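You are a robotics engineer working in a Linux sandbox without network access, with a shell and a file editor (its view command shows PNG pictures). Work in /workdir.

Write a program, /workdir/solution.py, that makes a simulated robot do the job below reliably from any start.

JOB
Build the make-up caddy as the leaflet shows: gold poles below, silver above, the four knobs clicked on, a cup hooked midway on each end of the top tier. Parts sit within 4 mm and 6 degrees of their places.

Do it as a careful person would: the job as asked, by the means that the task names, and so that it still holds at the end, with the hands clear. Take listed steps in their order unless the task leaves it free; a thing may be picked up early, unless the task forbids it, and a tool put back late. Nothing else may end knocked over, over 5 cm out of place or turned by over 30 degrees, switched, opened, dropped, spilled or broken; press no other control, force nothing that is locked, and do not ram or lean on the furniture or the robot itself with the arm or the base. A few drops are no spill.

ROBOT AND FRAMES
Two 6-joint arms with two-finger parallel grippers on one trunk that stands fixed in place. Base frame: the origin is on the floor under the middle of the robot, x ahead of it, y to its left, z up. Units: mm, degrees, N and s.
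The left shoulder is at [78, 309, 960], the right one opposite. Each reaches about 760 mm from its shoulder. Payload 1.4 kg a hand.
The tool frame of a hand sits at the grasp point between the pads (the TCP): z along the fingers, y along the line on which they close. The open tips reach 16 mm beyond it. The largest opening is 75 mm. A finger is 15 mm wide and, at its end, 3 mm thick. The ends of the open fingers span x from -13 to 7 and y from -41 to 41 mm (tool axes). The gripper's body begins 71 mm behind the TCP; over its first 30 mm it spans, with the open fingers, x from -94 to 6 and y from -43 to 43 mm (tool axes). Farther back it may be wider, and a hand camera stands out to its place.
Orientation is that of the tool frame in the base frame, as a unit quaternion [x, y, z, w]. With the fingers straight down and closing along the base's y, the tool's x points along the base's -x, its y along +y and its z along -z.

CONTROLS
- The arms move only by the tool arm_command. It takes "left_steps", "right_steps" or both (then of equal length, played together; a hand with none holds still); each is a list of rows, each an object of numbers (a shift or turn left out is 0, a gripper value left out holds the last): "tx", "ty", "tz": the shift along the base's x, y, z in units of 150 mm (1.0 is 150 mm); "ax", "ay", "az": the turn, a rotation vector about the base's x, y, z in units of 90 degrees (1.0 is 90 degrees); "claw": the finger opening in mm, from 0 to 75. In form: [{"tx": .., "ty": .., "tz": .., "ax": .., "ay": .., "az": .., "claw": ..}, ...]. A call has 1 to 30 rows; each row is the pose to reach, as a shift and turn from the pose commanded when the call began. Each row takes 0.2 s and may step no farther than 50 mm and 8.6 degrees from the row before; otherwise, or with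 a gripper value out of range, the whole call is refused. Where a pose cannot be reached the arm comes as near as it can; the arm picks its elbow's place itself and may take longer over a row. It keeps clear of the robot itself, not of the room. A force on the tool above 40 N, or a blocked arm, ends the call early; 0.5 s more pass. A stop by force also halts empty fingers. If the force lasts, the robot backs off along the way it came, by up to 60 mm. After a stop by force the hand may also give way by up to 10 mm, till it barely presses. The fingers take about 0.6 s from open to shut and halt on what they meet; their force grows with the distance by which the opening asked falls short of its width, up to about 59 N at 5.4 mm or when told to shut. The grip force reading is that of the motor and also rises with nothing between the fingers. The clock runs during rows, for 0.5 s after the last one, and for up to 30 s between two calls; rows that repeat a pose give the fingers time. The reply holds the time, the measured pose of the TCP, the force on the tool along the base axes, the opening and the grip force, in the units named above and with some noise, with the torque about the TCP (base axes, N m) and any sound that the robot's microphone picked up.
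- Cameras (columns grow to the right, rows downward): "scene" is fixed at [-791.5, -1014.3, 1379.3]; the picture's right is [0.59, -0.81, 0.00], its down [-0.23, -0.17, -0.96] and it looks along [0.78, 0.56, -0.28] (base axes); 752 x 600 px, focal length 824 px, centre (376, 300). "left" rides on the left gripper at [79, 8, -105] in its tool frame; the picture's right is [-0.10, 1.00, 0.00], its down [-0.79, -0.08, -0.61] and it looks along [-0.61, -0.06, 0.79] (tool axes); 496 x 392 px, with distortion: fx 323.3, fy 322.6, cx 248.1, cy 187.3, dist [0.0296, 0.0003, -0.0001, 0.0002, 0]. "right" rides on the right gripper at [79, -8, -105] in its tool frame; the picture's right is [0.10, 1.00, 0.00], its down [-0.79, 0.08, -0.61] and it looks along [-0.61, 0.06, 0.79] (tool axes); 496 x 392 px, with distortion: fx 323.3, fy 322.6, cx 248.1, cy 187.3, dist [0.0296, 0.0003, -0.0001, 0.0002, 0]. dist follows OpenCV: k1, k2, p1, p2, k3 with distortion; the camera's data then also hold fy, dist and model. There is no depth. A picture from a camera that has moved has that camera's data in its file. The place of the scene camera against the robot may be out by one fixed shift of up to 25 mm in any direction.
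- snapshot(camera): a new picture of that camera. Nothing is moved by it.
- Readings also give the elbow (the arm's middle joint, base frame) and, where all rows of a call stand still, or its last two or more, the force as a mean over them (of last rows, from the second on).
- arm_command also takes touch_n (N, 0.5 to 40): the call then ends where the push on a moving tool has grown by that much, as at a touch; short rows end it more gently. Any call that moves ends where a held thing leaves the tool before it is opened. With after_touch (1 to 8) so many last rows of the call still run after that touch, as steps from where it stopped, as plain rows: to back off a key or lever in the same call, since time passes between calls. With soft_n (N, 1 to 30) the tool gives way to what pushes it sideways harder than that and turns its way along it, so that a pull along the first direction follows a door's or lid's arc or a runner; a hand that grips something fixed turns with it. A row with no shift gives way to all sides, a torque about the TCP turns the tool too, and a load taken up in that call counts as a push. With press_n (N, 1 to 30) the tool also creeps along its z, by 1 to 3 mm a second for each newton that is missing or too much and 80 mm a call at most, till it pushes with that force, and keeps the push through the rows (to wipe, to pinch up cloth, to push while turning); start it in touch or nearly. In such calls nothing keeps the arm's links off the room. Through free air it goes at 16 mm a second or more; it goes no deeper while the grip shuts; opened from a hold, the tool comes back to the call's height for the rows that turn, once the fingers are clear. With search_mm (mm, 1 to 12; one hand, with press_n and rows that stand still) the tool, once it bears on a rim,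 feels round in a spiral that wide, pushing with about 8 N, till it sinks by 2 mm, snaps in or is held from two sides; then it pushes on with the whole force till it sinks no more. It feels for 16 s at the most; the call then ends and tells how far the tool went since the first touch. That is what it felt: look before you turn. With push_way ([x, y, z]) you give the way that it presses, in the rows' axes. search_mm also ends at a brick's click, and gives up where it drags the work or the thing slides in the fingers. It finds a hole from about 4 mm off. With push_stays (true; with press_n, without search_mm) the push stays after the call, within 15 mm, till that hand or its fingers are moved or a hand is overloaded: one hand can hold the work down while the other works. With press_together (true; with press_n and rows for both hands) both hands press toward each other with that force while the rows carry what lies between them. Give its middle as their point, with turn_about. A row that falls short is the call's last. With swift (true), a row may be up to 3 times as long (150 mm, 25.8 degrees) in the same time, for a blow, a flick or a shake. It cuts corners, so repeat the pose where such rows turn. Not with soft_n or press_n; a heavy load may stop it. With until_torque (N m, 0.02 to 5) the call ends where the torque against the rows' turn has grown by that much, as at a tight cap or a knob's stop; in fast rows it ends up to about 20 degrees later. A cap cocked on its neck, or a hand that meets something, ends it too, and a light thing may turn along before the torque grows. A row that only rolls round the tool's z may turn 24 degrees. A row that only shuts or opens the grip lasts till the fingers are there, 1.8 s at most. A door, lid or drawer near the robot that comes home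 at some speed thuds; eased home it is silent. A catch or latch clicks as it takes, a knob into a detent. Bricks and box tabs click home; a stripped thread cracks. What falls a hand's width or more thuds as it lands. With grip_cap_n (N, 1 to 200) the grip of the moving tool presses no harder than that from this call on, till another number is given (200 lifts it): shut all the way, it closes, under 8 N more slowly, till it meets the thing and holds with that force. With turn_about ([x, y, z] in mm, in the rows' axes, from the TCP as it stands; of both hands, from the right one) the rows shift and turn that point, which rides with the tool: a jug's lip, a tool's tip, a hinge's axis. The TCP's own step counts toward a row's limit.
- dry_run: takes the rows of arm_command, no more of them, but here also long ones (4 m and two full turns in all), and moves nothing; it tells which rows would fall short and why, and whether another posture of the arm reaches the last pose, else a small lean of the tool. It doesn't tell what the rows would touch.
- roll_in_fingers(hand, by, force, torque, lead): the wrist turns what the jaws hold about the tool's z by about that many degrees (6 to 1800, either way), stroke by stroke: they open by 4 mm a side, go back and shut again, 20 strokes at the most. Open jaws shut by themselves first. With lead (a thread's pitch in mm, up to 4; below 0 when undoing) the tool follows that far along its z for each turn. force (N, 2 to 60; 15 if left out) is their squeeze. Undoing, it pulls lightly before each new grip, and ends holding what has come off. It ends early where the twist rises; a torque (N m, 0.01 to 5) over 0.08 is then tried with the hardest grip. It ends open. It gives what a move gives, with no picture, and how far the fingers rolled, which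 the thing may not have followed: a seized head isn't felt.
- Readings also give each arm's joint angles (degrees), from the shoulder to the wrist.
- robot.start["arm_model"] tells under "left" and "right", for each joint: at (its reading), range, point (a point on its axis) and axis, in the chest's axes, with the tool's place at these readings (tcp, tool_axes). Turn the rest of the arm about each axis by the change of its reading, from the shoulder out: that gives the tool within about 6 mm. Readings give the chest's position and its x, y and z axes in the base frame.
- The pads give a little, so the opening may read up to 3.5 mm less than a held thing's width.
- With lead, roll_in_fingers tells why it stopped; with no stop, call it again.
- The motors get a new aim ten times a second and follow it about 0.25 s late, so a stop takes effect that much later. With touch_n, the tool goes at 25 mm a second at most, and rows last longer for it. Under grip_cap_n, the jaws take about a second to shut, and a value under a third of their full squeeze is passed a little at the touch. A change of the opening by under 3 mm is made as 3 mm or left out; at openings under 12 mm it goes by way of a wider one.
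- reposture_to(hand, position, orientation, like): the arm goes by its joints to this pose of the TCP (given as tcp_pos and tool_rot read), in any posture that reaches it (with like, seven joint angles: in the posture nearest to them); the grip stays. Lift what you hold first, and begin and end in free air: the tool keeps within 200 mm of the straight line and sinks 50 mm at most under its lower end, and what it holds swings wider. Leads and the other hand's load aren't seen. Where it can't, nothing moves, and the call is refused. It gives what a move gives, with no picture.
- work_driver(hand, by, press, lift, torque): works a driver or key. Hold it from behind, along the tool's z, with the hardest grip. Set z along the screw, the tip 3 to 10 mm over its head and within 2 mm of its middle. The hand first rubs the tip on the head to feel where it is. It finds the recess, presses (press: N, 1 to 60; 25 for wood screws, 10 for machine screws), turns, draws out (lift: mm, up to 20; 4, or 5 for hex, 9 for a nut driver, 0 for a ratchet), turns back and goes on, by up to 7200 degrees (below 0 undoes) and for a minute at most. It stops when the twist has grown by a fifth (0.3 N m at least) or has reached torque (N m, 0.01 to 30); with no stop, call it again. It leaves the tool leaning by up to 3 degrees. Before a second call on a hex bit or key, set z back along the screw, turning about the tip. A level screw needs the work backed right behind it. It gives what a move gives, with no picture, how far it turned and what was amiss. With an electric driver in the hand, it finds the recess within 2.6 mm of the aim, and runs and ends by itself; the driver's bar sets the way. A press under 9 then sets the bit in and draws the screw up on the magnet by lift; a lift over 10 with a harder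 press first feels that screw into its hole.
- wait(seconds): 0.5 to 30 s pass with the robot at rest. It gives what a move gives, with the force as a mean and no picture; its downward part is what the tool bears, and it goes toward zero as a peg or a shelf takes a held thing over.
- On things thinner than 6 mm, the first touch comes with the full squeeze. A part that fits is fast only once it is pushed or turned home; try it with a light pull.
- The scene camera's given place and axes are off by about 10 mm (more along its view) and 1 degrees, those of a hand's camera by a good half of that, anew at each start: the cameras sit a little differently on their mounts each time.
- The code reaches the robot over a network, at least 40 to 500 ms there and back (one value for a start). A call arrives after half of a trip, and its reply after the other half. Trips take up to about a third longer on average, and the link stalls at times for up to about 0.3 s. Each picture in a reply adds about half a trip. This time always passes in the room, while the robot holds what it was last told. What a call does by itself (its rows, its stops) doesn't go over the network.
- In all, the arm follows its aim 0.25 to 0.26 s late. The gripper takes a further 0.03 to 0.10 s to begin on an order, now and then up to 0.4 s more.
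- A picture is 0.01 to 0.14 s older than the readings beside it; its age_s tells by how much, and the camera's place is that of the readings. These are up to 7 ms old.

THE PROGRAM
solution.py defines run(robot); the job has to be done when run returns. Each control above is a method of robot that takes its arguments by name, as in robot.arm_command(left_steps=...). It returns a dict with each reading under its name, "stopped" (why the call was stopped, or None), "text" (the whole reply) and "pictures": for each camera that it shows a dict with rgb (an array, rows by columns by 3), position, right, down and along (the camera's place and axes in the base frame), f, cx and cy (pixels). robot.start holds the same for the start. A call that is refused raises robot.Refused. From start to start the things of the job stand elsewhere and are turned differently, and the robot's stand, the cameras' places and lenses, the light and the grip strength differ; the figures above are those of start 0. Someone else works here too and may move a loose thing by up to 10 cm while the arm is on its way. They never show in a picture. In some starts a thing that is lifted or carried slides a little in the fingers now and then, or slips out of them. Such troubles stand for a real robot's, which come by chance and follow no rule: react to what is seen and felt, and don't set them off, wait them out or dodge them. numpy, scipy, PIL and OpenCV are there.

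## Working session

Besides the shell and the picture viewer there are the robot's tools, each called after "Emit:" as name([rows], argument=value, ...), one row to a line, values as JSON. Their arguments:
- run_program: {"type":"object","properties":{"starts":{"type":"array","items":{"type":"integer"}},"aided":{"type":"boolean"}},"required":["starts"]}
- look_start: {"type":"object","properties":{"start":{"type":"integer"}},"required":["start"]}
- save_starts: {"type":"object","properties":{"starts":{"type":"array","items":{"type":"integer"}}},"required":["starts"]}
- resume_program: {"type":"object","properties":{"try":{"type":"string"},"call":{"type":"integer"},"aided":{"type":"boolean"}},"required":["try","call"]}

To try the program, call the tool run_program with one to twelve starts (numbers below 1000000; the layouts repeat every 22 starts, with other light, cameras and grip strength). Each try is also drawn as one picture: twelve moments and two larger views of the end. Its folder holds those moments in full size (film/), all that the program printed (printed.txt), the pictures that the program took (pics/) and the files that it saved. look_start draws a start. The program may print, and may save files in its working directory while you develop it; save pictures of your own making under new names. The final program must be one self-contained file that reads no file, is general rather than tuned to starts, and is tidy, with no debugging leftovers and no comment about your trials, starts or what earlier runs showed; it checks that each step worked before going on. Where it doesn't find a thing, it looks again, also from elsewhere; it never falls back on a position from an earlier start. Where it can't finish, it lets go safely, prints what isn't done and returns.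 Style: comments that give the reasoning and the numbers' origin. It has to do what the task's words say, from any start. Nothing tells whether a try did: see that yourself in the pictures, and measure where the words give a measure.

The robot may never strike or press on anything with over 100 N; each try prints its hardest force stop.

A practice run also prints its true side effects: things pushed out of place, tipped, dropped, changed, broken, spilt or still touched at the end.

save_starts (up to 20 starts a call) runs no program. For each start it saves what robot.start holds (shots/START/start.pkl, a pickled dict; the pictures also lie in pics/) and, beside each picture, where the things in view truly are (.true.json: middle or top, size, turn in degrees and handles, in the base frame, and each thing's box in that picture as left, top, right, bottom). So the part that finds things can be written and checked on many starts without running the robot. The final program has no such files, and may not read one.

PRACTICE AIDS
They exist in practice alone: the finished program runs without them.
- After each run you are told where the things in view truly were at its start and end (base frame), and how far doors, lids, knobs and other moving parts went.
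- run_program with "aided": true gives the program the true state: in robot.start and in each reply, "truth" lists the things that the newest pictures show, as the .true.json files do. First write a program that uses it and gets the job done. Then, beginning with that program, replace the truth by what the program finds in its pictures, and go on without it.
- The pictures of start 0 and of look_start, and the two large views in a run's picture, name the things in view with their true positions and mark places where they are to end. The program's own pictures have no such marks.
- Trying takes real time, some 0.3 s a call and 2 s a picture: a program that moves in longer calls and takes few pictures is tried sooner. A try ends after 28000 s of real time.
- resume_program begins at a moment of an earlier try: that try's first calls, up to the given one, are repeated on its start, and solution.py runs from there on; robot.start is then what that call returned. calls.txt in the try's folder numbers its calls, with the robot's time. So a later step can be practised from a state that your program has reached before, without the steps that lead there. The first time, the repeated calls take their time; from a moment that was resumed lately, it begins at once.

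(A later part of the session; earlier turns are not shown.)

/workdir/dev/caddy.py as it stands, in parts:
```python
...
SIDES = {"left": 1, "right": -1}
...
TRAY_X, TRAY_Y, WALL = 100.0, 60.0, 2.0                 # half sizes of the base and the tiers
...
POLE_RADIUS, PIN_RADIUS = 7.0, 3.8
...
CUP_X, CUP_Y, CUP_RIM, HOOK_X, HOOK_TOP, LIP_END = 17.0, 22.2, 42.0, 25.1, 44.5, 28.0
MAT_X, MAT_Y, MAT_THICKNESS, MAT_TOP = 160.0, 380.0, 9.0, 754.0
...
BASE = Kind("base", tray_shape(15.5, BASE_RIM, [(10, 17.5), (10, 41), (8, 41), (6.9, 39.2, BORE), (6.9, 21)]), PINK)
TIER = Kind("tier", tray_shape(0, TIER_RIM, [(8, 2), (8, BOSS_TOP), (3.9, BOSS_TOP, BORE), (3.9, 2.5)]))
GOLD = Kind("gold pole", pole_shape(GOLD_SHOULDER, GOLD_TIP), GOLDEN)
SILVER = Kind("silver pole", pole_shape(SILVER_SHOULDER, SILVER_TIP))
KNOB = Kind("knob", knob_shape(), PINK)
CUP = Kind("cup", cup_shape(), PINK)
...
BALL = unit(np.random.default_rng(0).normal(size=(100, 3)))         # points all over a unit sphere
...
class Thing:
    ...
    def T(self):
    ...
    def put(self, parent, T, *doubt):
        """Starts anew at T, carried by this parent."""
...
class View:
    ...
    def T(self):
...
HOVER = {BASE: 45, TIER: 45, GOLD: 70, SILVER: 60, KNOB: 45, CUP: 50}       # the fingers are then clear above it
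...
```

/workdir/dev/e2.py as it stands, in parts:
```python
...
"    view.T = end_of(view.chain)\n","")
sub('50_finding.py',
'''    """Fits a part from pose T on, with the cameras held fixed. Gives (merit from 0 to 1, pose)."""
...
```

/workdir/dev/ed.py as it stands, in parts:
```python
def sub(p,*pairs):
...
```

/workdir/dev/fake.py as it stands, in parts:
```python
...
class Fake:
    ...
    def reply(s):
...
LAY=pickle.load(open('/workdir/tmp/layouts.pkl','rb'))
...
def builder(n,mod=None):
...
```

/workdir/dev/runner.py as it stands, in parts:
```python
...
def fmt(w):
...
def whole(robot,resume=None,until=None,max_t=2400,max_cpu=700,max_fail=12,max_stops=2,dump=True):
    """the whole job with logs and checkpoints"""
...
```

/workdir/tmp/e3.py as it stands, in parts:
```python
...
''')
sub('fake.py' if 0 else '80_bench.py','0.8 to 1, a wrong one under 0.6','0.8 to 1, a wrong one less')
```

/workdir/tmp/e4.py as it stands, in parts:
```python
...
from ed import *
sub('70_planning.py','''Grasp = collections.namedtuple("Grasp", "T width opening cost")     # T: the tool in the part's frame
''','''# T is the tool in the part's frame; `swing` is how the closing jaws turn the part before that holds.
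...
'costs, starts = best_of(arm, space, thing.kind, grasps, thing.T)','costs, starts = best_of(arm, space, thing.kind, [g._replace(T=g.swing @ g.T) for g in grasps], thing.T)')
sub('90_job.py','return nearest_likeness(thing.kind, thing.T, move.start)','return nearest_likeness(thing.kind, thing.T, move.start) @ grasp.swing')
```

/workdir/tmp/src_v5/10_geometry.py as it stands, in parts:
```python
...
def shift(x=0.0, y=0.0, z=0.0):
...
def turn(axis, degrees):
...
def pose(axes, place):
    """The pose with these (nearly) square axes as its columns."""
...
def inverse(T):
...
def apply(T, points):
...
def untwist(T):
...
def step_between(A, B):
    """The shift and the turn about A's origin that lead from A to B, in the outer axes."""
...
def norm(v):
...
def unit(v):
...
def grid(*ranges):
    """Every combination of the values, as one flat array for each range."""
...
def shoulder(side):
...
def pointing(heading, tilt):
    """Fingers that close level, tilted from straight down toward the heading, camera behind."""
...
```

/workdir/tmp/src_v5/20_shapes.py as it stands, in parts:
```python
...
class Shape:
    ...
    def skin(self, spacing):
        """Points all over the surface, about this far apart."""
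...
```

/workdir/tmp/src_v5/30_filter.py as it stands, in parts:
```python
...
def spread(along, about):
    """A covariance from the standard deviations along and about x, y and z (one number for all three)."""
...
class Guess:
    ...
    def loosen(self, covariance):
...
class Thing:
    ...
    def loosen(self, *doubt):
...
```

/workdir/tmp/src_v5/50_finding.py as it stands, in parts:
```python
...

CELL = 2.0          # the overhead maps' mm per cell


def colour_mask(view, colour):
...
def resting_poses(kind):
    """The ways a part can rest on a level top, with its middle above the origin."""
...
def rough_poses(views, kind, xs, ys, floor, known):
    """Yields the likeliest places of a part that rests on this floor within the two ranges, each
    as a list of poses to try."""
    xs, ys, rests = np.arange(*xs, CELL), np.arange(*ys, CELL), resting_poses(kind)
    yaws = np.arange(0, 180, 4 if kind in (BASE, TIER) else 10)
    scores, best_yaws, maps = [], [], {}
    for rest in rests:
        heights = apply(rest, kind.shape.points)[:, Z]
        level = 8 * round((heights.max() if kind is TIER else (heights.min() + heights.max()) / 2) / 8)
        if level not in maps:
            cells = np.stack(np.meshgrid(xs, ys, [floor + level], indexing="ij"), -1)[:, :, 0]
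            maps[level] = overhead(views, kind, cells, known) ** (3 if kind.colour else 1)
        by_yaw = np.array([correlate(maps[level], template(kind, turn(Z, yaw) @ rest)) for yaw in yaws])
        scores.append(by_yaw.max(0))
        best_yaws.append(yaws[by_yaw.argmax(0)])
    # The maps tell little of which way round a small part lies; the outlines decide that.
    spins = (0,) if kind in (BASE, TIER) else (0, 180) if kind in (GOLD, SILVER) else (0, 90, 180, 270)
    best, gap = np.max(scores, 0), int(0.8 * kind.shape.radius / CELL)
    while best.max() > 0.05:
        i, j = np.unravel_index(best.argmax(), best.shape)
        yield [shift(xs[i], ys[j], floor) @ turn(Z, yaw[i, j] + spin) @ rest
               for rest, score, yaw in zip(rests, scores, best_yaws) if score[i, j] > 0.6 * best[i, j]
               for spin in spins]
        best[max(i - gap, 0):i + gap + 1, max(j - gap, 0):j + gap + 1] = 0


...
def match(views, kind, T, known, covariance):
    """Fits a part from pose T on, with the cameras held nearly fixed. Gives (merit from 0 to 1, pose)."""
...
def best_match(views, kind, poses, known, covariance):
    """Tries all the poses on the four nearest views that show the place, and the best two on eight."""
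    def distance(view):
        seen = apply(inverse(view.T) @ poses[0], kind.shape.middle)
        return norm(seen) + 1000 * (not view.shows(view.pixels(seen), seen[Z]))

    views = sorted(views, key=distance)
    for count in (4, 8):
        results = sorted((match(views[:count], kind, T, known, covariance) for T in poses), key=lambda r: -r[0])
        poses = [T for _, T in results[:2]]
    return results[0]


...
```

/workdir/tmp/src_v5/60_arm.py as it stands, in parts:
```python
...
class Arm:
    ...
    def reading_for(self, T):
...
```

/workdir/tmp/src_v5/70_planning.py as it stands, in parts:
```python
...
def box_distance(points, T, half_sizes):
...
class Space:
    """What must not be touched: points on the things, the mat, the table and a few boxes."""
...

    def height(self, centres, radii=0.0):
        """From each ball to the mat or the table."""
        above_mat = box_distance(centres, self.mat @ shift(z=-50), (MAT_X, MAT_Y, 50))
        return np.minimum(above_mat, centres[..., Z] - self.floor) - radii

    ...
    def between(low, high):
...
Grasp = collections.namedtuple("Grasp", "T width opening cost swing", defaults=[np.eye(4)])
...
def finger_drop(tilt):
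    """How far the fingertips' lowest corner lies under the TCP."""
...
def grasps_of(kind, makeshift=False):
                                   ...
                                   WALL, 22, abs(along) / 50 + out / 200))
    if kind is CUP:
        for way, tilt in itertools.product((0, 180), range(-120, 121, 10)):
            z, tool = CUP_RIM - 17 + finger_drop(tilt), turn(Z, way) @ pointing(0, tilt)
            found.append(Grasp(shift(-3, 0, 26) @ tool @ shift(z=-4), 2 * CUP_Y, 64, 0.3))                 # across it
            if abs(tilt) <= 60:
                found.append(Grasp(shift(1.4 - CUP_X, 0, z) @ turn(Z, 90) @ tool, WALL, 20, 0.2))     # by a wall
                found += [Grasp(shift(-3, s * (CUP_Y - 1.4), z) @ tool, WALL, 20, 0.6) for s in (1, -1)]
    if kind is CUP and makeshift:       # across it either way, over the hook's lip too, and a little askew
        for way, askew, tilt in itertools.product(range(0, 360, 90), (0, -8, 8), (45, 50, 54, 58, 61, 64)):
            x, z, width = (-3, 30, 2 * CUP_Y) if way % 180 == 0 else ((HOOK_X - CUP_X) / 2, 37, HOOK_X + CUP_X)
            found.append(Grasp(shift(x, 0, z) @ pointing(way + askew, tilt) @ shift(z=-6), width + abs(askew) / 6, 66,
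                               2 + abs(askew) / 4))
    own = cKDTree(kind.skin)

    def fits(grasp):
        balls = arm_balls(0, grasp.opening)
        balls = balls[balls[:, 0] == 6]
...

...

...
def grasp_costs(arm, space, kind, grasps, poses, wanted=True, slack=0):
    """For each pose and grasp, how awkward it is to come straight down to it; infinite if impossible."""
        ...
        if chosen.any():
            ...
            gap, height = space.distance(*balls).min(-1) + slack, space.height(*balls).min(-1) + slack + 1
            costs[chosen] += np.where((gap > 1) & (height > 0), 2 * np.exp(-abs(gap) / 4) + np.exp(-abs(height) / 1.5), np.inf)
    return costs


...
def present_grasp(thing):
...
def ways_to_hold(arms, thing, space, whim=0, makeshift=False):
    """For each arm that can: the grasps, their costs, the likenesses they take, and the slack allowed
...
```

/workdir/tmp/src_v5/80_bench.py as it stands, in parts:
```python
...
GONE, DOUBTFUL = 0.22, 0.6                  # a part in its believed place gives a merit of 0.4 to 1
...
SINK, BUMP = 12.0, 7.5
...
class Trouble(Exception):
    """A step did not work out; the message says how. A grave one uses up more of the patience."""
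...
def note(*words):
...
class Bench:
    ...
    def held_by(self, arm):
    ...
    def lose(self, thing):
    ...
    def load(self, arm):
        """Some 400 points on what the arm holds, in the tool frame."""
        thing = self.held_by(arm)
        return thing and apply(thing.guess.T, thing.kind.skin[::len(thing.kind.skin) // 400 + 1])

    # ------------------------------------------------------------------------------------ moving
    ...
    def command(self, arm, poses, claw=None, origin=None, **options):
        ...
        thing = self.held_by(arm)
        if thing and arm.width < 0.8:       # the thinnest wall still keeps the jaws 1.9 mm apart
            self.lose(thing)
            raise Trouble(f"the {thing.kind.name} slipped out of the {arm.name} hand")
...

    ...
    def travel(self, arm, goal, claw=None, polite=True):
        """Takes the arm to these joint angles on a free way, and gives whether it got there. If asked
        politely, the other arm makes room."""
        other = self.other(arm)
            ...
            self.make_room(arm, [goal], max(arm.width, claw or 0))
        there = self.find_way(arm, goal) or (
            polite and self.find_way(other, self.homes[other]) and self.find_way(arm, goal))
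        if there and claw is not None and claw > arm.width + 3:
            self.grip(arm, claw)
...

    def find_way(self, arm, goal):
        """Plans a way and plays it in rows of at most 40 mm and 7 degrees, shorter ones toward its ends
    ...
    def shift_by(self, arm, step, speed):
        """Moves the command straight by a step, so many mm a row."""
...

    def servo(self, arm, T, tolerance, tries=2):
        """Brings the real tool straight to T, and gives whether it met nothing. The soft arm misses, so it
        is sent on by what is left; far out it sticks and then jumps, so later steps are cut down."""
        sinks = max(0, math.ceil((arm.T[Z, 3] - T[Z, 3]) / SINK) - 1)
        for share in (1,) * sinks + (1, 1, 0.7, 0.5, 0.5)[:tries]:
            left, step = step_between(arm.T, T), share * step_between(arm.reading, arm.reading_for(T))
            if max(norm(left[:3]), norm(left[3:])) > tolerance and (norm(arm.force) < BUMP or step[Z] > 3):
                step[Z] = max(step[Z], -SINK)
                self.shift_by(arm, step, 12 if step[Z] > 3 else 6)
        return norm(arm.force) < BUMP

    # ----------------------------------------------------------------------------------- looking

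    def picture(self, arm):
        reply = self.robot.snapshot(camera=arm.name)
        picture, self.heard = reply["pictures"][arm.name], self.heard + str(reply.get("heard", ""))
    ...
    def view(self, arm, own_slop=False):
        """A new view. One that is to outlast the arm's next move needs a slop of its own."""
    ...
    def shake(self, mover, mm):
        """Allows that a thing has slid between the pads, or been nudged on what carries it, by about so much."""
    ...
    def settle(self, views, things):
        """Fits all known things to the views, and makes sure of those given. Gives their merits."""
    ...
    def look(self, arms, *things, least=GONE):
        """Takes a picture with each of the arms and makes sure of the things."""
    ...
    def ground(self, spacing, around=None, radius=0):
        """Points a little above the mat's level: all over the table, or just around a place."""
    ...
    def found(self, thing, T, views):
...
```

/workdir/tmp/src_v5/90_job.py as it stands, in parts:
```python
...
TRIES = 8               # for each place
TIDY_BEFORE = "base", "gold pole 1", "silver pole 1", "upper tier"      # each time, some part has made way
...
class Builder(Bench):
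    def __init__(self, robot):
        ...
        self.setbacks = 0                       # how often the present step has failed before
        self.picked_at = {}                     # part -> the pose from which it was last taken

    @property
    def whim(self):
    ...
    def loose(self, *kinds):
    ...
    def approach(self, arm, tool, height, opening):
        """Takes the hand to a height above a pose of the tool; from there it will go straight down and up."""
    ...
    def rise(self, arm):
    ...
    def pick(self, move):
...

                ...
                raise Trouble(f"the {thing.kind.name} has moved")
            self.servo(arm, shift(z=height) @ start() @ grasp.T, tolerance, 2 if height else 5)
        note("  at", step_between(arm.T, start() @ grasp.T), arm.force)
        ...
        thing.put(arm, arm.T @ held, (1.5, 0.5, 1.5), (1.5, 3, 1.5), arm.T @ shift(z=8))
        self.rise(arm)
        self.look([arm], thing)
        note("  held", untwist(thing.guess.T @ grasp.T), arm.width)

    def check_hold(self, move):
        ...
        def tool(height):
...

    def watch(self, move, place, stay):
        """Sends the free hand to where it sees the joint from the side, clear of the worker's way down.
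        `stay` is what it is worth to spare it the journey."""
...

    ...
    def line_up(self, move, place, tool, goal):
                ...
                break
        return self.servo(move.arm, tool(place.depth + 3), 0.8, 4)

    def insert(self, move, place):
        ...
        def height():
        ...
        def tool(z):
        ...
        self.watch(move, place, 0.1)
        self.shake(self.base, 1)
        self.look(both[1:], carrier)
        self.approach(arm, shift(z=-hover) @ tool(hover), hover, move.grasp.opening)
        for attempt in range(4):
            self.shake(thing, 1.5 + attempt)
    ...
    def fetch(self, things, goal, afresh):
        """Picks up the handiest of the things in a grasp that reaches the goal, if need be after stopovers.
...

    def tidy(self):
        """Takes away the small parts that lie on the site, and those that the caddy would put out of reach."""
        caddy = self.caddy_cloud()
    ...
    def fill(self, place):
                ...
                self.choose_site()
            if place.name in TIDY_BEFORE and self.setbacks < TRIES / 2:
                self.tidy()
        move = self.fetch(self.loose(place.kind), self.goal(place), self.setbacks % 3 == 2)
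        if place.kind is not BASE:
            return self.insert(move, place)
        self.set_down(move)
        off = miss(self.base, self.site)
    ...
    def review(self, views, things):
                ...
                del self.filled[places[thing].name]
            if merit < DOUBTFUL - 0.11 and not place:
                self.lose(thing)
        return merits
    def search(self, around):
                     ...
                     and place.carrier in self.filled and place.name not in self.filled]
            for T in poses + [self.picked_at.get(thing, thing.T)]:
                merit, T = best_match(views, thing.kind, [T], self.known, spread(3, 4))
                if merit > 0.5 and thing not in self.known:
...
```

```bash
cd /workdir/dev; cat > e30.py <<'EOF'
from ed import *
sub('50_finding.py',
"""    spins = (0,) if kind in (BASE, TIER) else (0, 180) if kind in (GOLD, SILVER) else (0, 90, 180, 270)
""","""    spins = range(0, 360, {CUP: 45, KNOB: 90, GOLD: 180, SILVER: 180}.get(kind, 360))
""",
'''    """Tries all the poses on the four nearest views that show the place, and the best two on eight."""
''','''    """Tries all the poses on the four nearest views that show the place, and the best two on eight.
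    A cup is nearly a cube, so its best pose is also tried in all the ways that a cube can be turned."""
''',
"""    views = sorted(views, key=distance)
    for count in (4, 8):
        results = sorted((match(views[:count], kind, T, known, covariance) for T in poses), key=lambda r: -r[0])
        poses = [T for _, T in results[:2]]
    return results[0]
""","""    def ranked(starts, count, earlier=()):
        results = [*earlier, *(match(views[:count], kind, T, known, covariance) for T in starts)]
        return sorted(results, key=lambda result: -result[0])

    views, middle = sorted(views, key=distance), shift(*kind.shape.middle)
    results = ranked(poses, 4)
    if kind is CUP and results[0][0] > 0.25:
        results = ranked(results[0][1] @ middle @ CUBE_TURNS @ inverse(middle), 4, results)
    return ranked([T for _, T in results[:2]], 8)[0]
""",
"""CELL = 2.0          # the overhead maps' mm per cell
""","""CELL = 2.0          # the overhead maps' mm per cell
CUBE_TURNS = np.array([pose(R, (0, 0, 0)) for R in Rotation.create_group("O").as_matrix()])
""")
between('70_planning.py',"    if kind is CUP and makeshift:","    own = cKDTree",
"""    if kind is CUP and makeshift:       # by the top of a wall and askew, which reaches farthest
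        walls = shift(1.4 - CUP_X) @ turn(Z, 90), shift(y=CUP_Y - 1.4), shift(y=1.4 - CUP_Y)
        for wall, way, askew, tilt in itertools.product(walls, (0, 180), range(-24, 25, 12), (0, 30, 45, 50, 55, 60)):
            spot = wall @ turn(Z, way)
            found.append(Grasp(spot @ shift(-4, 0, CUP_RIM - 11 + finger_drop(tilt)) @ pointing(0, tilt), WALL, 24,
                               2 + abs(askew) / 12, spot @ turn(Z, askew) @ inverse(spot)))
""")
sub('70_planning.py',
"""        \"\"\"From each ball to the mat or the table.\"\"\"
        above_mat = box_distance(centres, self.mat @ shift(z=-50), (MAT_X, MAT_Y, 50))
""","""        \"\"\"From each ball to the mat or the table. A finger that sinks beside the mat needs some leeway.\"\"\"
        above_mat = box_distance(centres, self.mat @ shift(z=-50), (MAT_X + 2.5, MAT_Y + 2.5, 50))
""")
sub('80_bench.py',
'''        """Some 400 points on what the arm holds, in the tool frame."""
        thing = self.held_by(arm)
        return thing and apply(thing.guess.T, thing.kind.skin[::len(thing.kind.skin) // 400 + 1])
''','''        """Some 400 points on what the arm holds, in the tool frame. They are scattered as far as the soft
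        wrist swings them on the way, by some 6 degrees."""
        if thing := self.held_by(arm):
            points = apply(thing.guess.T, thing.kind.skin[::len(thing.kind.skin) // 400 + 1])
            return points + 0.11 * norm(points)[:, None] * np.resize(BALL, points.shape)
        return None
''',
"""        if thing and arm.width < 0.8:       # the thinnest wall still keeps the jaws 1.9 mm apart
""","""        if thing and (arm.width < 0.8 or "left the tool" in reply["text"]):     # the thinnest wall reads 1.9 mm
""",
"""        there = self.find_way(arm, goal) or (
            polite and self.find_way(other, self.homes[other]) and self.find_way(arm, goal))
""","""        there = self.find_way(arm, goal) or any(self.find_way(each, self.homes[each]) and self.find_way(arm, goal)
                                                for each in ([other, arm] if polite else [arm]))
""",
"""        politely, the other arm makes room.""","""        politely, the other arm makes room. As a last try the arm goes by way of its home.""")
between('80_bench.py',"    def servo(","    # ----------------------------------------------------------------------------------- looking",
'''    def servo(self, arm, T, tolerance, tries=2):
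        """Brings the real tool straight to T, and gives whether it met nothing. The soft arm misses, so it
        is sent on by what is left. Far out it sticks and then jumps by some mm, so later steps are cut
        down and the tolerance widens."""
        sinks = max(0, math.floor((arm.T[Z, 3] - T[Z, 3] + SINK / 2) / SINK))
        for k in range(-sinks, tries):
            left, step = step_between(arm.T, T), step_between(arm.reading, arm.reading_for(T))
            near = max(norm(left[:3]), norm(left[3:])) < tolerance * max(1, 0.6 * (k - 1))
            if not near and (norm(arm.force) < BUMP or step[Z] > 3):
                step *= np.interp(k, (1, 3), (1, 0.5))
                step[Z] = max(step[Z], np.clip(step[Z] + 5, -SINK, -SINK / 2))      # the last steps are the shortest
                self.shift_by(arm, step, 12 if step[Z] > 3 else 6)
        return norm(arm.force) < BUMP

''')
sub('90_job.py',
"tolerance, 2 if height else 5)","tolerance, 2 if height else 8)",
"tool(place.depth + 3), 0.8, 4)","tool(place.depth + 3), 0.8, 6)",
"""        self.rise(arm)
        self.look([arm], thing)
        note("  held", untwist(thing.guess.T @ grasp.T), arm.width)
""","""        down = arm.T
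        self.rise(arm)
        if thing.kind not in (BASE, TIER):
            self.look([arm], thing)
        elif self.settle([self.view(arm)], [thing])[thing] < 0.4:       # better put back than dropped on the way
            arm.way_up = arm.T[Z, 3]
            self.servo(arm, down, 3)
            self.lose(thing)
            raise Trouble(f"the {thing.kind.name} hangs badly in the fingers")
        note("  held", untwist(thing.guess.T @ grasp.T), arm.width)
""",
"""            self.shake(self.base, 1)
            aside = 1.2""","""            self.shake(self.base, 1)
            if norm(arm.force) > BUMP:      # up here it can only be the watcher that is in the way
                self.find_way(both[1], self.homes[both[1]])
            aside = 1.2""",
"""        move = self.fetch(self.loose(place.kind), self.goal(place), self.setbacks % 3 == 2)
""","""        # Under the press a knob slides in the pads and the wrist gives, so the fingers need room below.
        goal = self.goal(place) @ shift(z=-2.5 * (place.kind is KNOB))
        move = self.fetch(self.loose(place.kind), goal, self.setbacks % 3 == 2)
""",
"""            if merit < DOUBTFUL - 0.11 and not place:
""","""            if (merit < DOUBTFUL - 0.11 or thing.kind is CUP) and not place:     # a cup fits fairly well any way round
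""",
"""            for T in poses + [self.picked_at.get(thing, thing.T)]:
""","""            for T in poses + [thing.T, self.picked_at.get(thing, thing.T)]:
""")
EOF
python3 e30.py && python3 build.py; cat t52.py; cat t54.py | head -40
```

```text
"""rebuilds survey views of a run; caches them"""
from runner import *
from caddy import *
import caddy,glob,json
np.set_printoptions(precision=2,suppress=True,linewidth=170)
caddy.note=lambda *a:None
def survey_views(d):
    ck=sorted(glob.glob(d+'/ck/survey_*.pkl'))[0]; b=load(ck); views=[]
    old=not hasattr(b.arms[0],'stand'); caddy.SAG,caddy.SHORTER=(0,np.eye(4)) if old else (0.001,shift(z=-4.8))
    if old:
        for a in b.arms: a.stand=Guess(b.belief,np.eye(4),spread(0,0))
    fs=sorted(glob.glob(d+'/pics/*.json')); first=[f for f in fs if 'scene' in f and not f.endswith('000_scene.json')][0]
    fs=[f for f in fs if f<first and 'scene' not in f and '000_' not in f][4:]
    for f in fs:
        j=json.load(open(f)); j=j.get('camera',j); j['rgb']=cv2.imread(f[:-4]+'png')[...,::-1].copy(); arm=b.arms['right' in f]
        cam=pose(np.transpose([j['right'],j['down'],j['along']]),j['position']); arm.read(cam@inverse(camera_mount(arm.side))); arm.width=75
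        slop=Guess(b.belief,np.eye(4),SLOP); blocks=arm.blocks()+[apply(DECK[0],box(*np.outer(DECK[1],(-1,1))))]
        v=View(j,arm.balance,arm.links()+[slop,arm.mount],blocks); v.args=j,arm.balance,v.chain,blocks; views.append(v)
    b.fit(views,12); 
    for v in views: v.chain[:]=[v.T]
    truth=[x.split() for x in open(d+'/truth.log').readline().replace('[','').replace(']','').split('|') if 'cup' in x]
    truth=[(np.array(t[1:4],float),int(t[4][1:]),int(t[5][1:])) for t in truth]
    b.seen=[]; return b,views,truth
if __name__=='__main__':
    for d in sorted(glob.glob('/workdir/runs/01[56]_start*')):
        try: b,views,truth=survey_views(d)
        except Exception as e: print(d,repr(e)); continue
        P(open('/workdir/tmp/sv_%s.pkl'%d.split('/')[-1],'wb')).dump((b,views,truth))
        print(d[-11:],len(views),truth,[(c.middle.round(),round(c.T[2,2],2),round(np.degrees(np.arctan2(c.T[1,0],c.T[0,0])))) for c in b.loose(CUP)])
from t53 import *
CUBE=[pose(R,(0,0,0)) for R in Rotation.create_group('O').as_matrix()]
M=shift(*CUP.shape.middle)
def variant(v):
    e1,e2=(BORE if v>0 else 0),(CREASE if v>1 else 0)
    CUP.shape=Shape(square_loft(CUP_X, CUP_Y, 5, [(1, 0), (0, 1), (0, CUP_RIM), (2.8, CUP_RIM,e1), (2.8, 2)]),
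                 square_loft(5.3, 18.4, 0.5, [(0, CUP_RIM), (0, HOOK_TOP,e2)], (HOOK_X - 5.3, 0)),
                 square_loft(1.0, 18.4, 0.5, [(0, LIP_END), (0, CUP_RIM)], (HOOK_X - 1, 0)))
loose=spread(4,(5,5,20))
if __name__=='__main__':
  for f in sorted(glob.glob('/workdir/tmp/sv_*.pkl'))[int(sys.argv[1])::2]:
    b,views,truth=load(f)
    for c in b.loose(CUP):
        known=[k for k in b.known if k is not c]; out=[]
        vs=sorted(views,key=lambda v:norm(v.T[:3,3]-c.middle)+1000*(not v.shows(v.pixels(apply(inverse(v.T),c.middle)),100)))[:4]
        variant(0); T=match(vs,CUP,upright(c,truth),known,loose)[1]
        for v in (0,1,2):
            variant(v); t0=time.time(); r=[match(vs,CUP,T@M@R@inverse(M),known,loose) for R in CUBE]
            same=[norm(step_between(T,x[1])[3:])<20 for x in r]
            out.append('%.2f/%.2f %s'%(max(x[0] for x,s in zip(r,same) if s),max(x[0] for x,s in zip(r,same) if not s),fmt(step_between(T,max(r,key=lambda x:x[0])[1]))))
        print(f[-15:-4],' | '.join(out),'%.1fs'%(time.time()-t0),flush=True)
```

```bash
cd /workdir/dev; cat > t55.py <<'EOF'
from t52 import *
loose=spread(4,(5,5,20))
for f in sorted(glob.glob('/workdir/tmp/sv_*.pkl'))[int(sys.argv[1])::2]:
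    b,views,truth=load(f); known=[k for k in b.known if k.kind not in (CUP,KNOB)]; t0=time.time()
    area=b.ground(20); low,high=area.min(0),area.max(0); out=[]
    for poses in itertools.islice(rough_poses(views[:16],CUP,(low[X],high[X]),(low[Y],high[Y]),752,known),3):
        m,T=best_match(views[:16],CUP,poses,known,loose); c=apply(T,CUP.shape.middle); t=min(truth,key=lambda t:norm(t[0]-c))
        out.append('%.2f d%.0f up%.2f yaw%+.0f t%d'%(m,norm(t[0]-c),T[2,2],(np.degrees(np.arctan2(T[1,0],T[0,0]))-t[1]-90+180)%360-180,t[2]) if norm(t[0]-c)<40 else '(%.2f)'%m)
    print(f[-15:-4],' | '.join(out),'%.0fs'%(time.time()-t0),flush=True)
EOF
(python3 t55.py 0 > ../tmp/a.txt 2>&1 &) ; python3 t55.py 1; sleep 8; cat ../tmp/a.txt
```

```text
015_start13 0.76 d24 up1.00 yaw+2 t0 | 0.76 d17 up1.00 yaw+1 t0 | 0.18 d27 up-0.13 yaw+173 t0 19s
015_start16 0.71 d22 up1.00 yaw-3 t0 | 0.74 d17 up1.00 yaw-2 t0 | (0.13) 16s
_015_start3 0.73 d10 up1.00 yaw+1 t0 | 0.68 d11 up1.00 yaw+1 t0 | (0.20) 17s
_015_start7 0.65 d6 up1.00 yaw+1 t0 | 0.80 d18 up1.00 yaw+2 t0 | (0.10) 17s
016_start23 0.79 d5 up1.00 yaw-1 t0 | 0.77 d6 up1.00 yaw+0 t0 | 0.24 d16 up-0.04 yaw-22 t0 18s
016_start26 0.77 d6 up1.00 yaw+0 t0 | 0.82 d7 up1.00 yaw-1 t0 | (0.20) 17s
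016_start32 0.81 d3 up0.96 yaw-0 t16 | 0.77 d5 up1.00 yaw+0 t0 | (0.14) 16s
_016_start5 0.73 d3 up1.00 yaw-0 t0 | 0.76 d4 up1.00 yaw+0 t0 | (0.09) 17s
_015_start1 0.77 d7 up1.00 yaw-1 t0 | 0.71 d9 up1.00 yaw-1 t0 | 0.71 d9 up1.00 yaw-1 t0 19s
015_start14 0.78 d18 up1.00 yaw+1 t0 | 0.75 d16 up1.00 yaw+1 t0 | (0.15) 15s
015_start18 0.68 d7 up1.00 yaw+1 t0 | 0.78 d11 up1.00 yaw+0 t0 | (0.15) 19s
_015_start4 0.79 d4 up1.00 yaw+1 t0 | 0.68 d9 up1.00 yaw-0 t0 | (0.06) 15s
016_start15 0.71 d6 up1.00 yaw+1 t0 | 0.73 d6 up1.00 yaw+1 t0 | 0.38 d5 up0.01 yaw-176 t0 19s
016_start25 0.71 d4 up1.00 yaw+0 t0 | 0.74 d5 up1.00 yaw-0 t0 | (0.20) 18s
016_start29 0.70 d15 up1.00 yaw+0 t0 | 0.77 d15 up1.00 yaw+0 t0 | (0.10) 17s
016_start34 0.78 d6 up0.95 yaw-1 t18 | 0.72 d6 up1.00 yaw-1 t0 | (0.13) 16s
```

```bash
cd /workdir/dev; cat > e31.py <<'EOF'
from ed import *
sub('90_job.py',
"""        self.picked_at = {}                     # part -> the pose from which it was last taken
""","""        self.picked_at = {}                     # part -> the pose from which it was last taken
        self.raked = False                      # whether a part has been drawn nearer since the last tidying
""",
"""    def watch(self, move, place, stay):
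""",'''    def rake(self, move, thing):
        """Draws a part that lies too far out toward the shoulder, with the foot of the held pole. The pole
        leans as little as its reach allows, lest it wedge the part. Gives whether it could be done."""
        arm, pole, space = move.arm, move.thing, self.space(without=thing)
        inward, points = unit((shoulder(arm.side) - thing.middle) * [1, 1, 0]), apply(thing.T, thing.kind.skin)
        # The foot comes down 9 mm beyond the part, and passes 5 mm above what that lies on.
        foot = thing.middle + inward * (((points - thing.middle) @ inward).min() - POLE_RADIUS - 9)
        foot[Z] = points[:, Z].min() + 5
        stroke = np.arange(15, 91, 15)[:, None] * inward
        ahead = points[::20] + stroke[:, None]
        stroke = stroke[np.minimum.accumulate((space.distance(ahead, 0.0) > 5) & (space.height(ahead) > -3)).all(1)]
        lean, spin = grid(range(0, 26, 5), range(0, 360, 10))
        poses = shift(*foot) @ turn(Z, math.degrees(math.atan2(inward[Y], inward[X]))) @ turn(Y, lean) @ turn(Z, spin)
        costs = lean / 6 + sum(grasp_costs(arm, space, pole.kind, [present_grasp(pole)], shift(*step) @ poses)[:, 0]
                               for step in (np.zeros(3), *stroke[-1:]))
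        note("  rake", thing.middle, len(stroke), costs.min(), lean[costs.argmin()], spin[costs.argmin()])
        if costs.min() == np.inf or len(stroke) < 2:
            return False
        start, believed = poses[costs.argmin()], thing.middle
        self.approach(arm, start @ inverse(pole.guess.T), HOVER[pole.kind], move.grasp.opening)
        self.shake(pole, 1.5)
        thing.loosen((1.5, 1.5, 0.2), (0.3, 0.3, 1.5))
        self.look([arm], pole, thing)
        if norm(thing.middle - believed) > 12:
            raise Trouble(f"the {thing.kind.name} has moved")
        tool = shift(*thing.middle - believed) @ start @ inverse(pole.guess.T)
        self.lose(thing)
        self.raked = True
        for step in (np.zeros(3), *stroke):
            if not self.servo(arm, shift(*step) @ tool, 2, 3):
                break
            note("  stroke", step_between(shift(*step) @ tool, arm.T), arm.force)
        self.rise(arm)
        return True

    def watch(self, move, place, stay):
''',
"""            if place.name in TIDY_BEFORE and self.setbacks < TRIES / 2:
                self.tidy()
""","""            if (place.name in TIDY_BEFORE or self.raked) and self.setbacks < TRIES / 2:
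                self.tidy()
                self.raked = False
""",
"""        if place.kind is not BASE:
            return self.insert(move, place)
""","""        if place.kind in (GOLD, SILVER) and not self.setbacks:
            any(self.rake(move, thing) for thing in self.loose(KNOB, CUP) if self.too_far(thing))
        if place.kind is not BASE:
            return self.insert(move, place)
""",
"""    def tidy(self):
""",'''    def too_far(self, thing):
        """Whether only a hand at its very limits could reach a part, even on a bare table."""
        ways = ways_to_hold(self.arms, thing, Space(self.mat.T, [], self.floor), makeshift=True)
        cost = min(costs.min() for _, _, costs, _, _ in ways)
        note("  far", thing.kind.name, thing.middle, cost)
        return cost > 6

    def tidy(self):
''')
EOF
python3 e31.py && python3 build.py; cat > t56.py <<'EOF'
from fake import *
caddy.note=lambda *a:None
for n in range(len(LAY)):
    b,F=builder(str(n)); out=[]; t0=time.time()
    for t in b.loose(KNOB,CUP):
        d=min(norm((t.middle-shoulder(s))[:2]) for s in (1,-1))
        if d>620:
            ways=ways_to_hold(b.arms,t,Space(b.mat.T,[],b.floor),makeshift=True)
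            out.append('%s %.0f %.1f'%(t.kind.name,d,min(c.min() for _,_,c,_,_ in ways)))
    print(n,out,'%.1f'%(time.time()-t0))
EOF
python3 t56.py; python3 fake.py -v 16 2>&1 | cut -c1-1500 | head -30
```

```text
0 [] 0.0
1 ['knob 688 2.9'] 0.1
2 [] 0.0
3 [] 0.0
4 ['cup 685 2.2', 'knob 681 1.6'] 0.1
5 ['knob 664 2.1'] 0.0
6 ['knob 660 2.1'] 0.0
7 [] 0.0
8 [] 0.0
9 [] 0.0
10 [] 0.0
11 ['knob 658 1.7'] 0.1
12 ['cup 636 0.3'] 0.0
13 ['knob 670 2.1'] 0.0
14 [] 0.0
15 [] 0.0
16 ['knob 716 inf'] 0.0
17 [] 0.0
18 [] 0.0
19 [] 0.0
# 16 [ 454. -106.] == base site [431.2 -44.9 754.0] 1.95
prepare cup [426.0 196.0 776.2] False 0.33 prepare cup [422.0 -363.0 776.2] False 0.21 prepare knob [714.0 8.0 754.7] False inf prepare knob [263.0 132.0 754.7] False 1.21 prepare knob [425.0 -300.0 763.7] False 0.32 prepare knob [345.5 40.2 763.7] True 1.73  detour 1.01 right [387.1 -425.4 761.8]  direct (0.33) right == gold pole 1 prepare cup [426.0 196.0 776.2] False 0.33 prepare cup [422.0 -363.0 776.2] False 0.21 prepare knob [714.0 8.0 754.7] False inf prepare knob [263.0 132.0 754.7] False 1.21 prepare knob [425.0 -300.0 763.7] False 0.32 prepare knob [386.9 -443.3 763.7] False 0.09  direct (0.04 0.15 0.23 0.38) right   watch -0.19 300 [-163.0 160.5 82.8] False
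== gold pole 2 prepare cup [426.0 196.0 776.2] False 0.33 prepare cup [422.0 -363.0 776.2] False 0.21 prepare knob [263.0 132.0 754.7] False 0.47 prepare knob [425.0 -300.0 763.7] False 0.32 prepare knob [386.9 -443.3 763.7] False 0.09  direct (0.10 0.12 0.05) left   watch -0.02 161 [-109.1 -225.2 132.1] False
== gold pole 3  direct (0.09 0.04) left   watch -0.06 153 [-209.6 -107.5 116.3] False
== gold pole 4  direct (0.04) right   watch -0.66 167 [-202.2 119.4 97.4] True
== lower tier  direct (0.69 0.59) right   watch 0.10 282 [-134.0 147.0 129.4] False
== silver pole 1 prepare cup [426.0 196.0 776.2] False 0.21 prepare cup [422.0 -363.0 776.2] False 0.21 prepare knob [263.0 132.0 754.7] False 0.11 prepare knob [425.0 -300.0 763.7] False 0.32 prepare knob [386.9 -443.3 763.7] False 0.09  direct (0.15 0.19 0.27 0.06) right   watch 0.01 228 [-110.9 198.4 85.1] False
== silver pole 2  direct (0.17 0.69 0.42) left   watch -0.09 262 [-70.3 -230.9 129.4] False
== silver pole 3  direct (0.34 0.47) left   watch -0.07 186 [0.6 -234.6 131.3] False
== silver pole 4  direct (0.04) right   watch -0.06 158 [-102.5 225.2 104.2] False
== upper tier prepare cup [426.0 196.0 776.2] False 0.21 prepare cup [422.0 -363.0 776.2] False 0.21 prepare knob [263.0 132.0 754.7] False 0.11 prepare knob [425.0 -300.0 763.7] False 0.32 prepare knob [386.9 -443.3 763.7] False 0.05  direct (0.72) left   watch 0.05 254 [-188.0 -131.8 126.9] False
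== knob 1  direct (3.92 2.41 0.64) right   watch -0.09 334 [-154.7 143.1 72.7] False
== knob 2  direct (4.32 2.86) right   watch -2.13 169 [3.8 241.9 85.5] False
== knob 3  direct (4.36) right   watch -0.01 252 [51.1 209.8 112.3] False
== knob 4 knob 4: no knob is to be found
== knob 4 knob 4: no knob is to be found
== knob 4 knob 4: no knob is to be found
== knob 4 knob 4: no knob is to be found
== knob 4 knob 4: no knob is to be found
== knob 4 knob 4: no knob is to be found
site [431. -45.] filled 14 fail {'knob 4': 6} detours 1 worst direct (0.72 2.86 4.36) watch (-2.13 -0.66 -0.19) time 624 cpu 39
```

```bash
cd /workdir/dev; (python3 fake.py 0 1 2 3 4 5 6 7 8 9 > ../tmp/a.txt 2>&1 &) ; python3 fake.py 10 11 12 13 14 15 17 18 19 | cut -c1-200; sleep 45; cut -c1-200 ../tmp/a.txt; grep -h -A1 "== knob" ../runs/01[56]_start*/log.txt | grep direct | sed 's/.*(//; s/).*//' | awk '{m=99; for(i=1;i<=NF;i++) if($i!="inf" && $i<m) m=$i; print m}' | sort -n | tr '\n' ' '
```

```text
# 10 [ 476. -111.] site [453. -55.] filled 17 fail {} detours 1 worst direct (2.57 3.74 4.51) watch (-2.11 -2.05 -0.62) time 739 cpu 58
# 11 [ 579. -120.] site [480. -57.] filled 17 fail {} detours 5 worst direct (1.68 2.10 3.75) watch (-0.59 -0.56 -0.15) time 833 cpu 32
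# 12 [501.  10.] site [426. -21.] filled 17 fail {} detours 4 worst direct (1.26 2.69 3.11) watch (-2.05 -0.62 -0.60) time 835 cpu 56
# 13 [ 560. -101.] site [462. -44.] filled 17 fail {} detours 2 worst direct (2.53 3.28 4.19) watch (-0.59 -0.58 -0.34) time 756 cpu 31
# 14 [ 450. -103.] site [432. -44.] filled 17 fail {} detours 5 worst direct (0.83 1.40 1.66) watch (-0.65 -0.52 -0.23) time 862 cpu 82
# 15 [516. -95.] site [431. -40.] filled 17 fail {} detours 4 worst direct (0.87 1.82 4.17) watch (-1.98 -1.90 -0.54) time 814 cpu 60
# 17 [593. -49.] site [494. -21.] filled 17 fail {} detours 3 worst direct (2.70 3.03 4.78) watch (-2.11 -2.08 -0.56) time 799 cpu 56
# 18 [396.  60.] site [430.  -1.] filled 17 fail {} detours 1 worst direct (1.47 1.55 4.17) watch (-2.26 -0.62 -0.54) time 738 cpu 55
# 19 [498. -79.] site [429. -34.] filled 17 fail {} detours 2 worst direct (1.08 1.83 3.56) watch (-0.48 -0.45 -0.37) time 761 cpu 55
# 0 [536. -38.] site [436. -25.] filled 17 fail {} detours 3 worst direct (2.23 2.55 4.29) watch (-2.32 -0.67 -0.56) time 821 cpu 47
# 1 [453. -80.] knob 4: no grasp brings the knob to its place
knob 4: no grasp brings the knob to its place
knob 4: no grasp brings the knob to its place
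knob 4: no grasp brings the knob to its place
knob 4: no grasp brings the knob to its place
knob 4: no grasp brings the knob to its place
knob 4: no grasp brings the knob to its place
knob 4: no grasp brings the knob to its place
site [430. -19.] filled 16 fail {'knob 4': 8} detours 10 worst direct (0.66 0.83 4.28) watch (-2.03 -0.63 -0.54) time 733 cpu 69
# 2 [405.  -4.] site [430.   1.] filled 17 fail {} detours 2 worst direct (1.58 1.71 2.67) watch (-2.07 -0.62 -0.55) time 770 cpu 73
# 3 [505.  57.] site [427.   3.] filled 17 fail {} detours 3 worst direct (1.61 2.25 6.21) watch (-1.99 -0.66 -0.59) time 803 cpu 62
# 4 [545. -59.] site [443.  -8.] filled 17 fail {} detours 4 worst direct (2.50 2.58 4.16) watch (-2.10 -1.98 -0.58) time 819 cpu 52
# 5 [534.  18.] site [433. -15.] filled 17 fail {} detours 3 worst direct (2.32 2.35 3.64) watch (-0.55 -0.55 -0.31) time 786 cpu 53
# 6 [451. -36.] site [432.   4.] filled 17 fail {} detours 3 worst direct (2.33 2.39 4.46) watch (-2.14 -2.12 -0.61) time 819 cpu 74
# 7 [ 403. -140.] site [432. -79.] filled 17 fail {} detours 1 worst direct (1.65 2.01 2.94) watch (-0.62 -0.59 -0.50) time 720 cpu 84
0.39 0.41 0.43 0.43 0.46 0.48 0.48 0.49 0.50 0.60 0.64 0.68 0.91 0.95 1.00 1.06 1.21 1.25 1.29 1.33 1.41 1.45 1.47 1.49 1.50 1.51 1.58 1.67 1.82 2.07 2.14 2.28 2.28 2.32 2.45 2.77 2.80 2.98 3.07 3.08 3.12 3.16 3.49 3.78 3.89 4.19 5.25 5.38 5.69 5.70 5.85 99 99 99 99 99 99 99 99 99 99 99 
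```

```bash
cd /workdir/dev; python3 fake.py -v 1 2>&1 | cut -c1-900 | head -24; cut -c1-200 ../tmp/a.txt | tail -2
```

```text
# 1 [453. -80.] == base site [429.9 -19.5 754.0] 1.21
prepare cup [417.0 64.0 776.2] True inf  detour 1.47 left [428.8 170.1 754.0] prepare cup [415.0 -330.0 776.2] False 0.22 prepare knob [685.0 -12.0 754.7] False inf prepare knob [456.0 230.0 763.7] False 0.06 prepare knob [620.0 -171.0 754.7] False inf prepare knob [596.3 -224.3 763.7] False 1.46  direct (0.33) right == gold pole 1 prepare cup [426.9 166.5 776.2] False 0.40 prepare cup [415.0 -330.0 776.2] False 0.22 prepare knob [685.0 -12.0 754.7] False inf  detour 4.14 right [410.5 -180.8 761.8] prepare knob [456.0 230.0 763.7] False 0.06 prepare knob [620.0 -171.0 754.7] False inf prepare knob [596.3 -224.3 763.7] False 1.46  direct (0.03 0.17 0.24 1.11) right   watch -0.58 277 [-129.3 202.9 118.2] True
== gold pole 2  direct (0.12 0.16 0.05) left   watch 0.02 190 [-45.9 -234.2 121.7] False
== gold pole 3  direct (0.13 0.04) left   watch -0.11 184 [-226.5 -92.1 111.7] False
== gold pole 4  direct (0.04) right   watch -0.62 235 [-220.9 94.0 116.4] True
== lower tier  direct (0.51 0.62) left   watch -0.18 333 [-218.9 -160.3 129.5] False
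== silver pole 1 prepare cup [426.9 166.5 776.2] False 0.24 prepare cup [415.0 -330.0 776.2] False 0.22 prepare knob [422.1 -194.4 763.7] False 0.33 prepare knob [456.0 230.0 763.7] False 0.06 prepare knob [620.0 -171.0 754.7] False inf prepare knob [596.3 -224.3 763.7] False 1.46  direct (0.17 0.18 0.26 0.04) right   watch 0.04 255 [-91.4 221.0 132.7] False
== silver pole 2  direct (0.14 0.85 0.71) left   watch -0.16 303 [-105.1 -206.9 115.1] False
== silver pole 3  direct (0.25 0.72) left   watch -0.12 213 [66.3 -212.7 114.1] False
== silver pole 4  direct (0.05) right   watch -0.06 156 [-81.8 232.1 141.6] False
== upper tier prepare cup [426.9 166.5 776.2] False 0.24 prepare cup [415.0 -330.0 776.2] False 0.21 prepare knob [422.1 -194.4 763.7] False 0.33 prepare knob [456.0 230.0 763.7] False 0.06 prepare knob [620.0 -171.0 754.7] False inf prepare knob [596.3 -224.3 763.7] False 1.46  direct (0.64) right   watch 0.08 251 [-99.2 187.8 136.7] False
== knob 1  direct (0.72 1.79 inf 2.28) right   watch -0.09 188 [-133.3 157.7 90.6] False
== knob 2  direct (0.66 inf inf) left   watch -0.20 169 [-49.8 -241.7 44.7] False
== knob 3  direct (inf 4.27) right   watch -2.09 139 [59.2 217.2 146.0] False
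== knob 4  direct (inf) left  detour inf left [455.8 -187.6 761.8] knob 4: no grasp brings the knob to its place
== knob 4  direct (inf) left  detour inf left [554.8 55.8 761.8] knob 4: no grasp brings the knob to its place
== knob 4  direct (inf) left  detour inf left [535.1 224.2 761.8] knob 4: no grasp brings the knob to its place
== knob 4  direct (inf) left  detour inf left [514.8 -308.2 761.8] knob 4: no grasp brings the knob to its place
== knob 4  direct (inf) left  detour inf left [484.6 -286.5 761.8] knob 4: no grasp brings the knob to its place
== knob 4  direct (inf) left  detour inf left [592.7 -283.3 761.8] knob 4: no grasp brings the knob to its place
== knob 4  direct (inf) left  detour inf left [500.3 -396.5 761.8] knob 4: no grasp brings the knob to its place
== knob 4  direct (inf) left  detour inf left [387.4 -419.4 761.8] knob 4: no grasp brings the knob to its place
== cup 1  direct (0.28 inf) left   watch -0.15 176 [-45.6 -237.7 111.1] False
== cup 2  direct (0.34) right   watch -0.07 181 [-100.4 226.0 120.6] False
# 8 [594. -28.] site [494.   1.] filled 17 fail {} detours 3 worst direct (1.36 1.48 2.76) watch (-0.59 -0.55 -0.47) time 806 cpu 46
# 9 [ 396. -119.] site [404. -58.] filled 17 fail {} detours 2 worst direct (2.03 2.21 2.27) watch (-0.64 -0.56 -0.34) time 750 cpu 50
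```

```bash
cd /workdir/dev; cat > e32.py <<'EOF'
from ed import *
sub('70_planning.py',
'''    def height(self, centres, radii=0.0):
        """From each ball to the mat or the table. A finger that sinks beside the mat needs some leeway."""
        above_mat = box_distance(centres, self.mat @ shift(z=-50), (MAT_X + 2.5, MAT_Y + 2.5, 50))
''','''    def height(self, centres, radii=0.0, wider=0):
        """From each ball to the table or the mat, which may be taken to be wider than it is."""
        above_mat = box_distance(centres, self.mat @ shift(z=-50), (MAT_X + wider, MAT_Y + wider, 50))
''',
"""            costs[chosen] += np.where((gap > 1) & (height > 0), 2 * np.exp(-abs(gap) / 4) + np.exp(-abs(height) / 1.5), np.inf)
""","""            tight = 2 * np.exp(-abs(gap) / 4) + np.exp(-abs(height) / 1.5)
            tight += 1.5 * (space.height(*balls, wider=3).min(-1) + slack + 1 < 0)     # a finger may land on the edge
            costs[chosen] += np.where((gap > 1) & (height > 0), tight, np.inf)
""")
EOF
python3 e32.py; python3 build.py; cat > t57.py <<'EOF'
from fake import *
caddy.note=lambda *a:None
b,F=builder('1'); k=b.loose(KNOB)[0]; sp=Space(b.mat.T,[],b.floor); print(b.mat.T[:3,3])
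for name,at,out in (('far',(MAT_X,-90),(1,0)),('far mid',(MAT_X,80),(1,0)),('near',(-MAT_X,0),(-1,0)),('side',(0,MAT_Y),(0,1))):
  for gap in (0,4,10):
    row=[]
    for yaw in range(0,360,30):
        T=turn(Z,yaw)@resting_poses(KNOB)[0]; pts=apply(T,KNOB.skin); low=pts[pts[:,2]<9.5]
        d=gap-(low[:,:2]@out).min()
        k.put(b.mat,b.mat.T@shift(at[0]+d*out[0],at[1]+d*out[1],-9)@T,0,0)
        row.append(min(c.min() for _,_,c,_,_ in ways_to_hold(b.arms,k,sp,makeshift=True)))
    print(name,gap,k.middle[:2].round(),fmt(np.array(row)))
EOF
python3 t57.py
```

```text
[452.94 -80.27 754.  ]
far 0 [ 629. -176.] [0.2 0.2 2.1 2.2 2.1 2.2 0.2 2.2 2.1 2.2 2.1 1.0]
far 4 [ 633. -176.] [0.2 0.2 0.5 2.1 2.1 2.1 0.2 1.4 2.1 2.1 1.5 1.1]
far 10 [ 639. -176.] [0.2 0.2 0.2 1.8 1.8 1.0 0.2 0.2 1.3 2.0 1.5 1.1]
far mid 0 [634.  -6.] [0.4 0.2 2.2 2.5 2.2 2.4 1.0 2.4 2.2 2.6 2.2 0.2]
far mid 4 [638.  -6.] [0.5 0.2 1.3 2.2 2.2 1.5 0.3 1.5 2.2 2.2 2.2 0.2]
far mid 10 [644.  -7.] [0.8 0.2 0.8 2.1 2.1 0.2 0.3 0.2 1.4 2.1 1.5 0.3]
near 0 [276. -74.] [0.8 0.8 1.0 0.7 0.6 0.1 0.1 0.1 0.7 0.7 0.9 0.8]
near 4 [272. -74.] [0.1 0.8 1.0 0.7 0.3 0.1 0.1 0.1 0.3 0.7 0.9 0.8]
near 10 [266. -74.] [0.1 0.1 0.6 0.6 0.1 0.1 0.1 0.1 0.0 0.6 0.5 0.3]
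side 0 [466. 314.] [0.7 0.6 0.1 0.1 0.1 0.6 0.7 0.7 0.6 0.1 0.7 0.8]
side 4 [466. 318.] [0.8 0.3 0.1 0.1 0.1 0.2 0.7 0.7 0.5 0.0 0.6 0.8]
side 10 [466. 324.] [0.6 0.1 0.1 0.1 0.1 0.1 0.6 0.5 0.1 0.0 0.1 0.5]
```

```bash
cd /workdir/dev; cat > e33.py <<'EOF'
from ed import *
between('90_job.py',"    def too_far(","    def tidy(",
'''    def too_far(self, thing):
        """Whether a part lies so far out that even on a bare table a hand would be at its very limits."""
        if min(norm((thing.middle - shoulder(side))[:2]) for side in SIDES.values()) < 650:
            return False
        ways = ways_to_hold(self.arms, thing, Space(self.mat.T, [], self.floor), makeshift=True)
        return min(costs.min() for _, _, costs, _, _ in ways) > 5

''')
EOF
python3 e33.py; python3 build.py; cd ..; cat > solution.py <<'EOF'
import sys; sys.path.insert(0,'/workdir/dev')
from runner import *
def run(robot): whole(robot,until='gold pole 3',max_stops=3)
EOF
```

```text
(no output)
```

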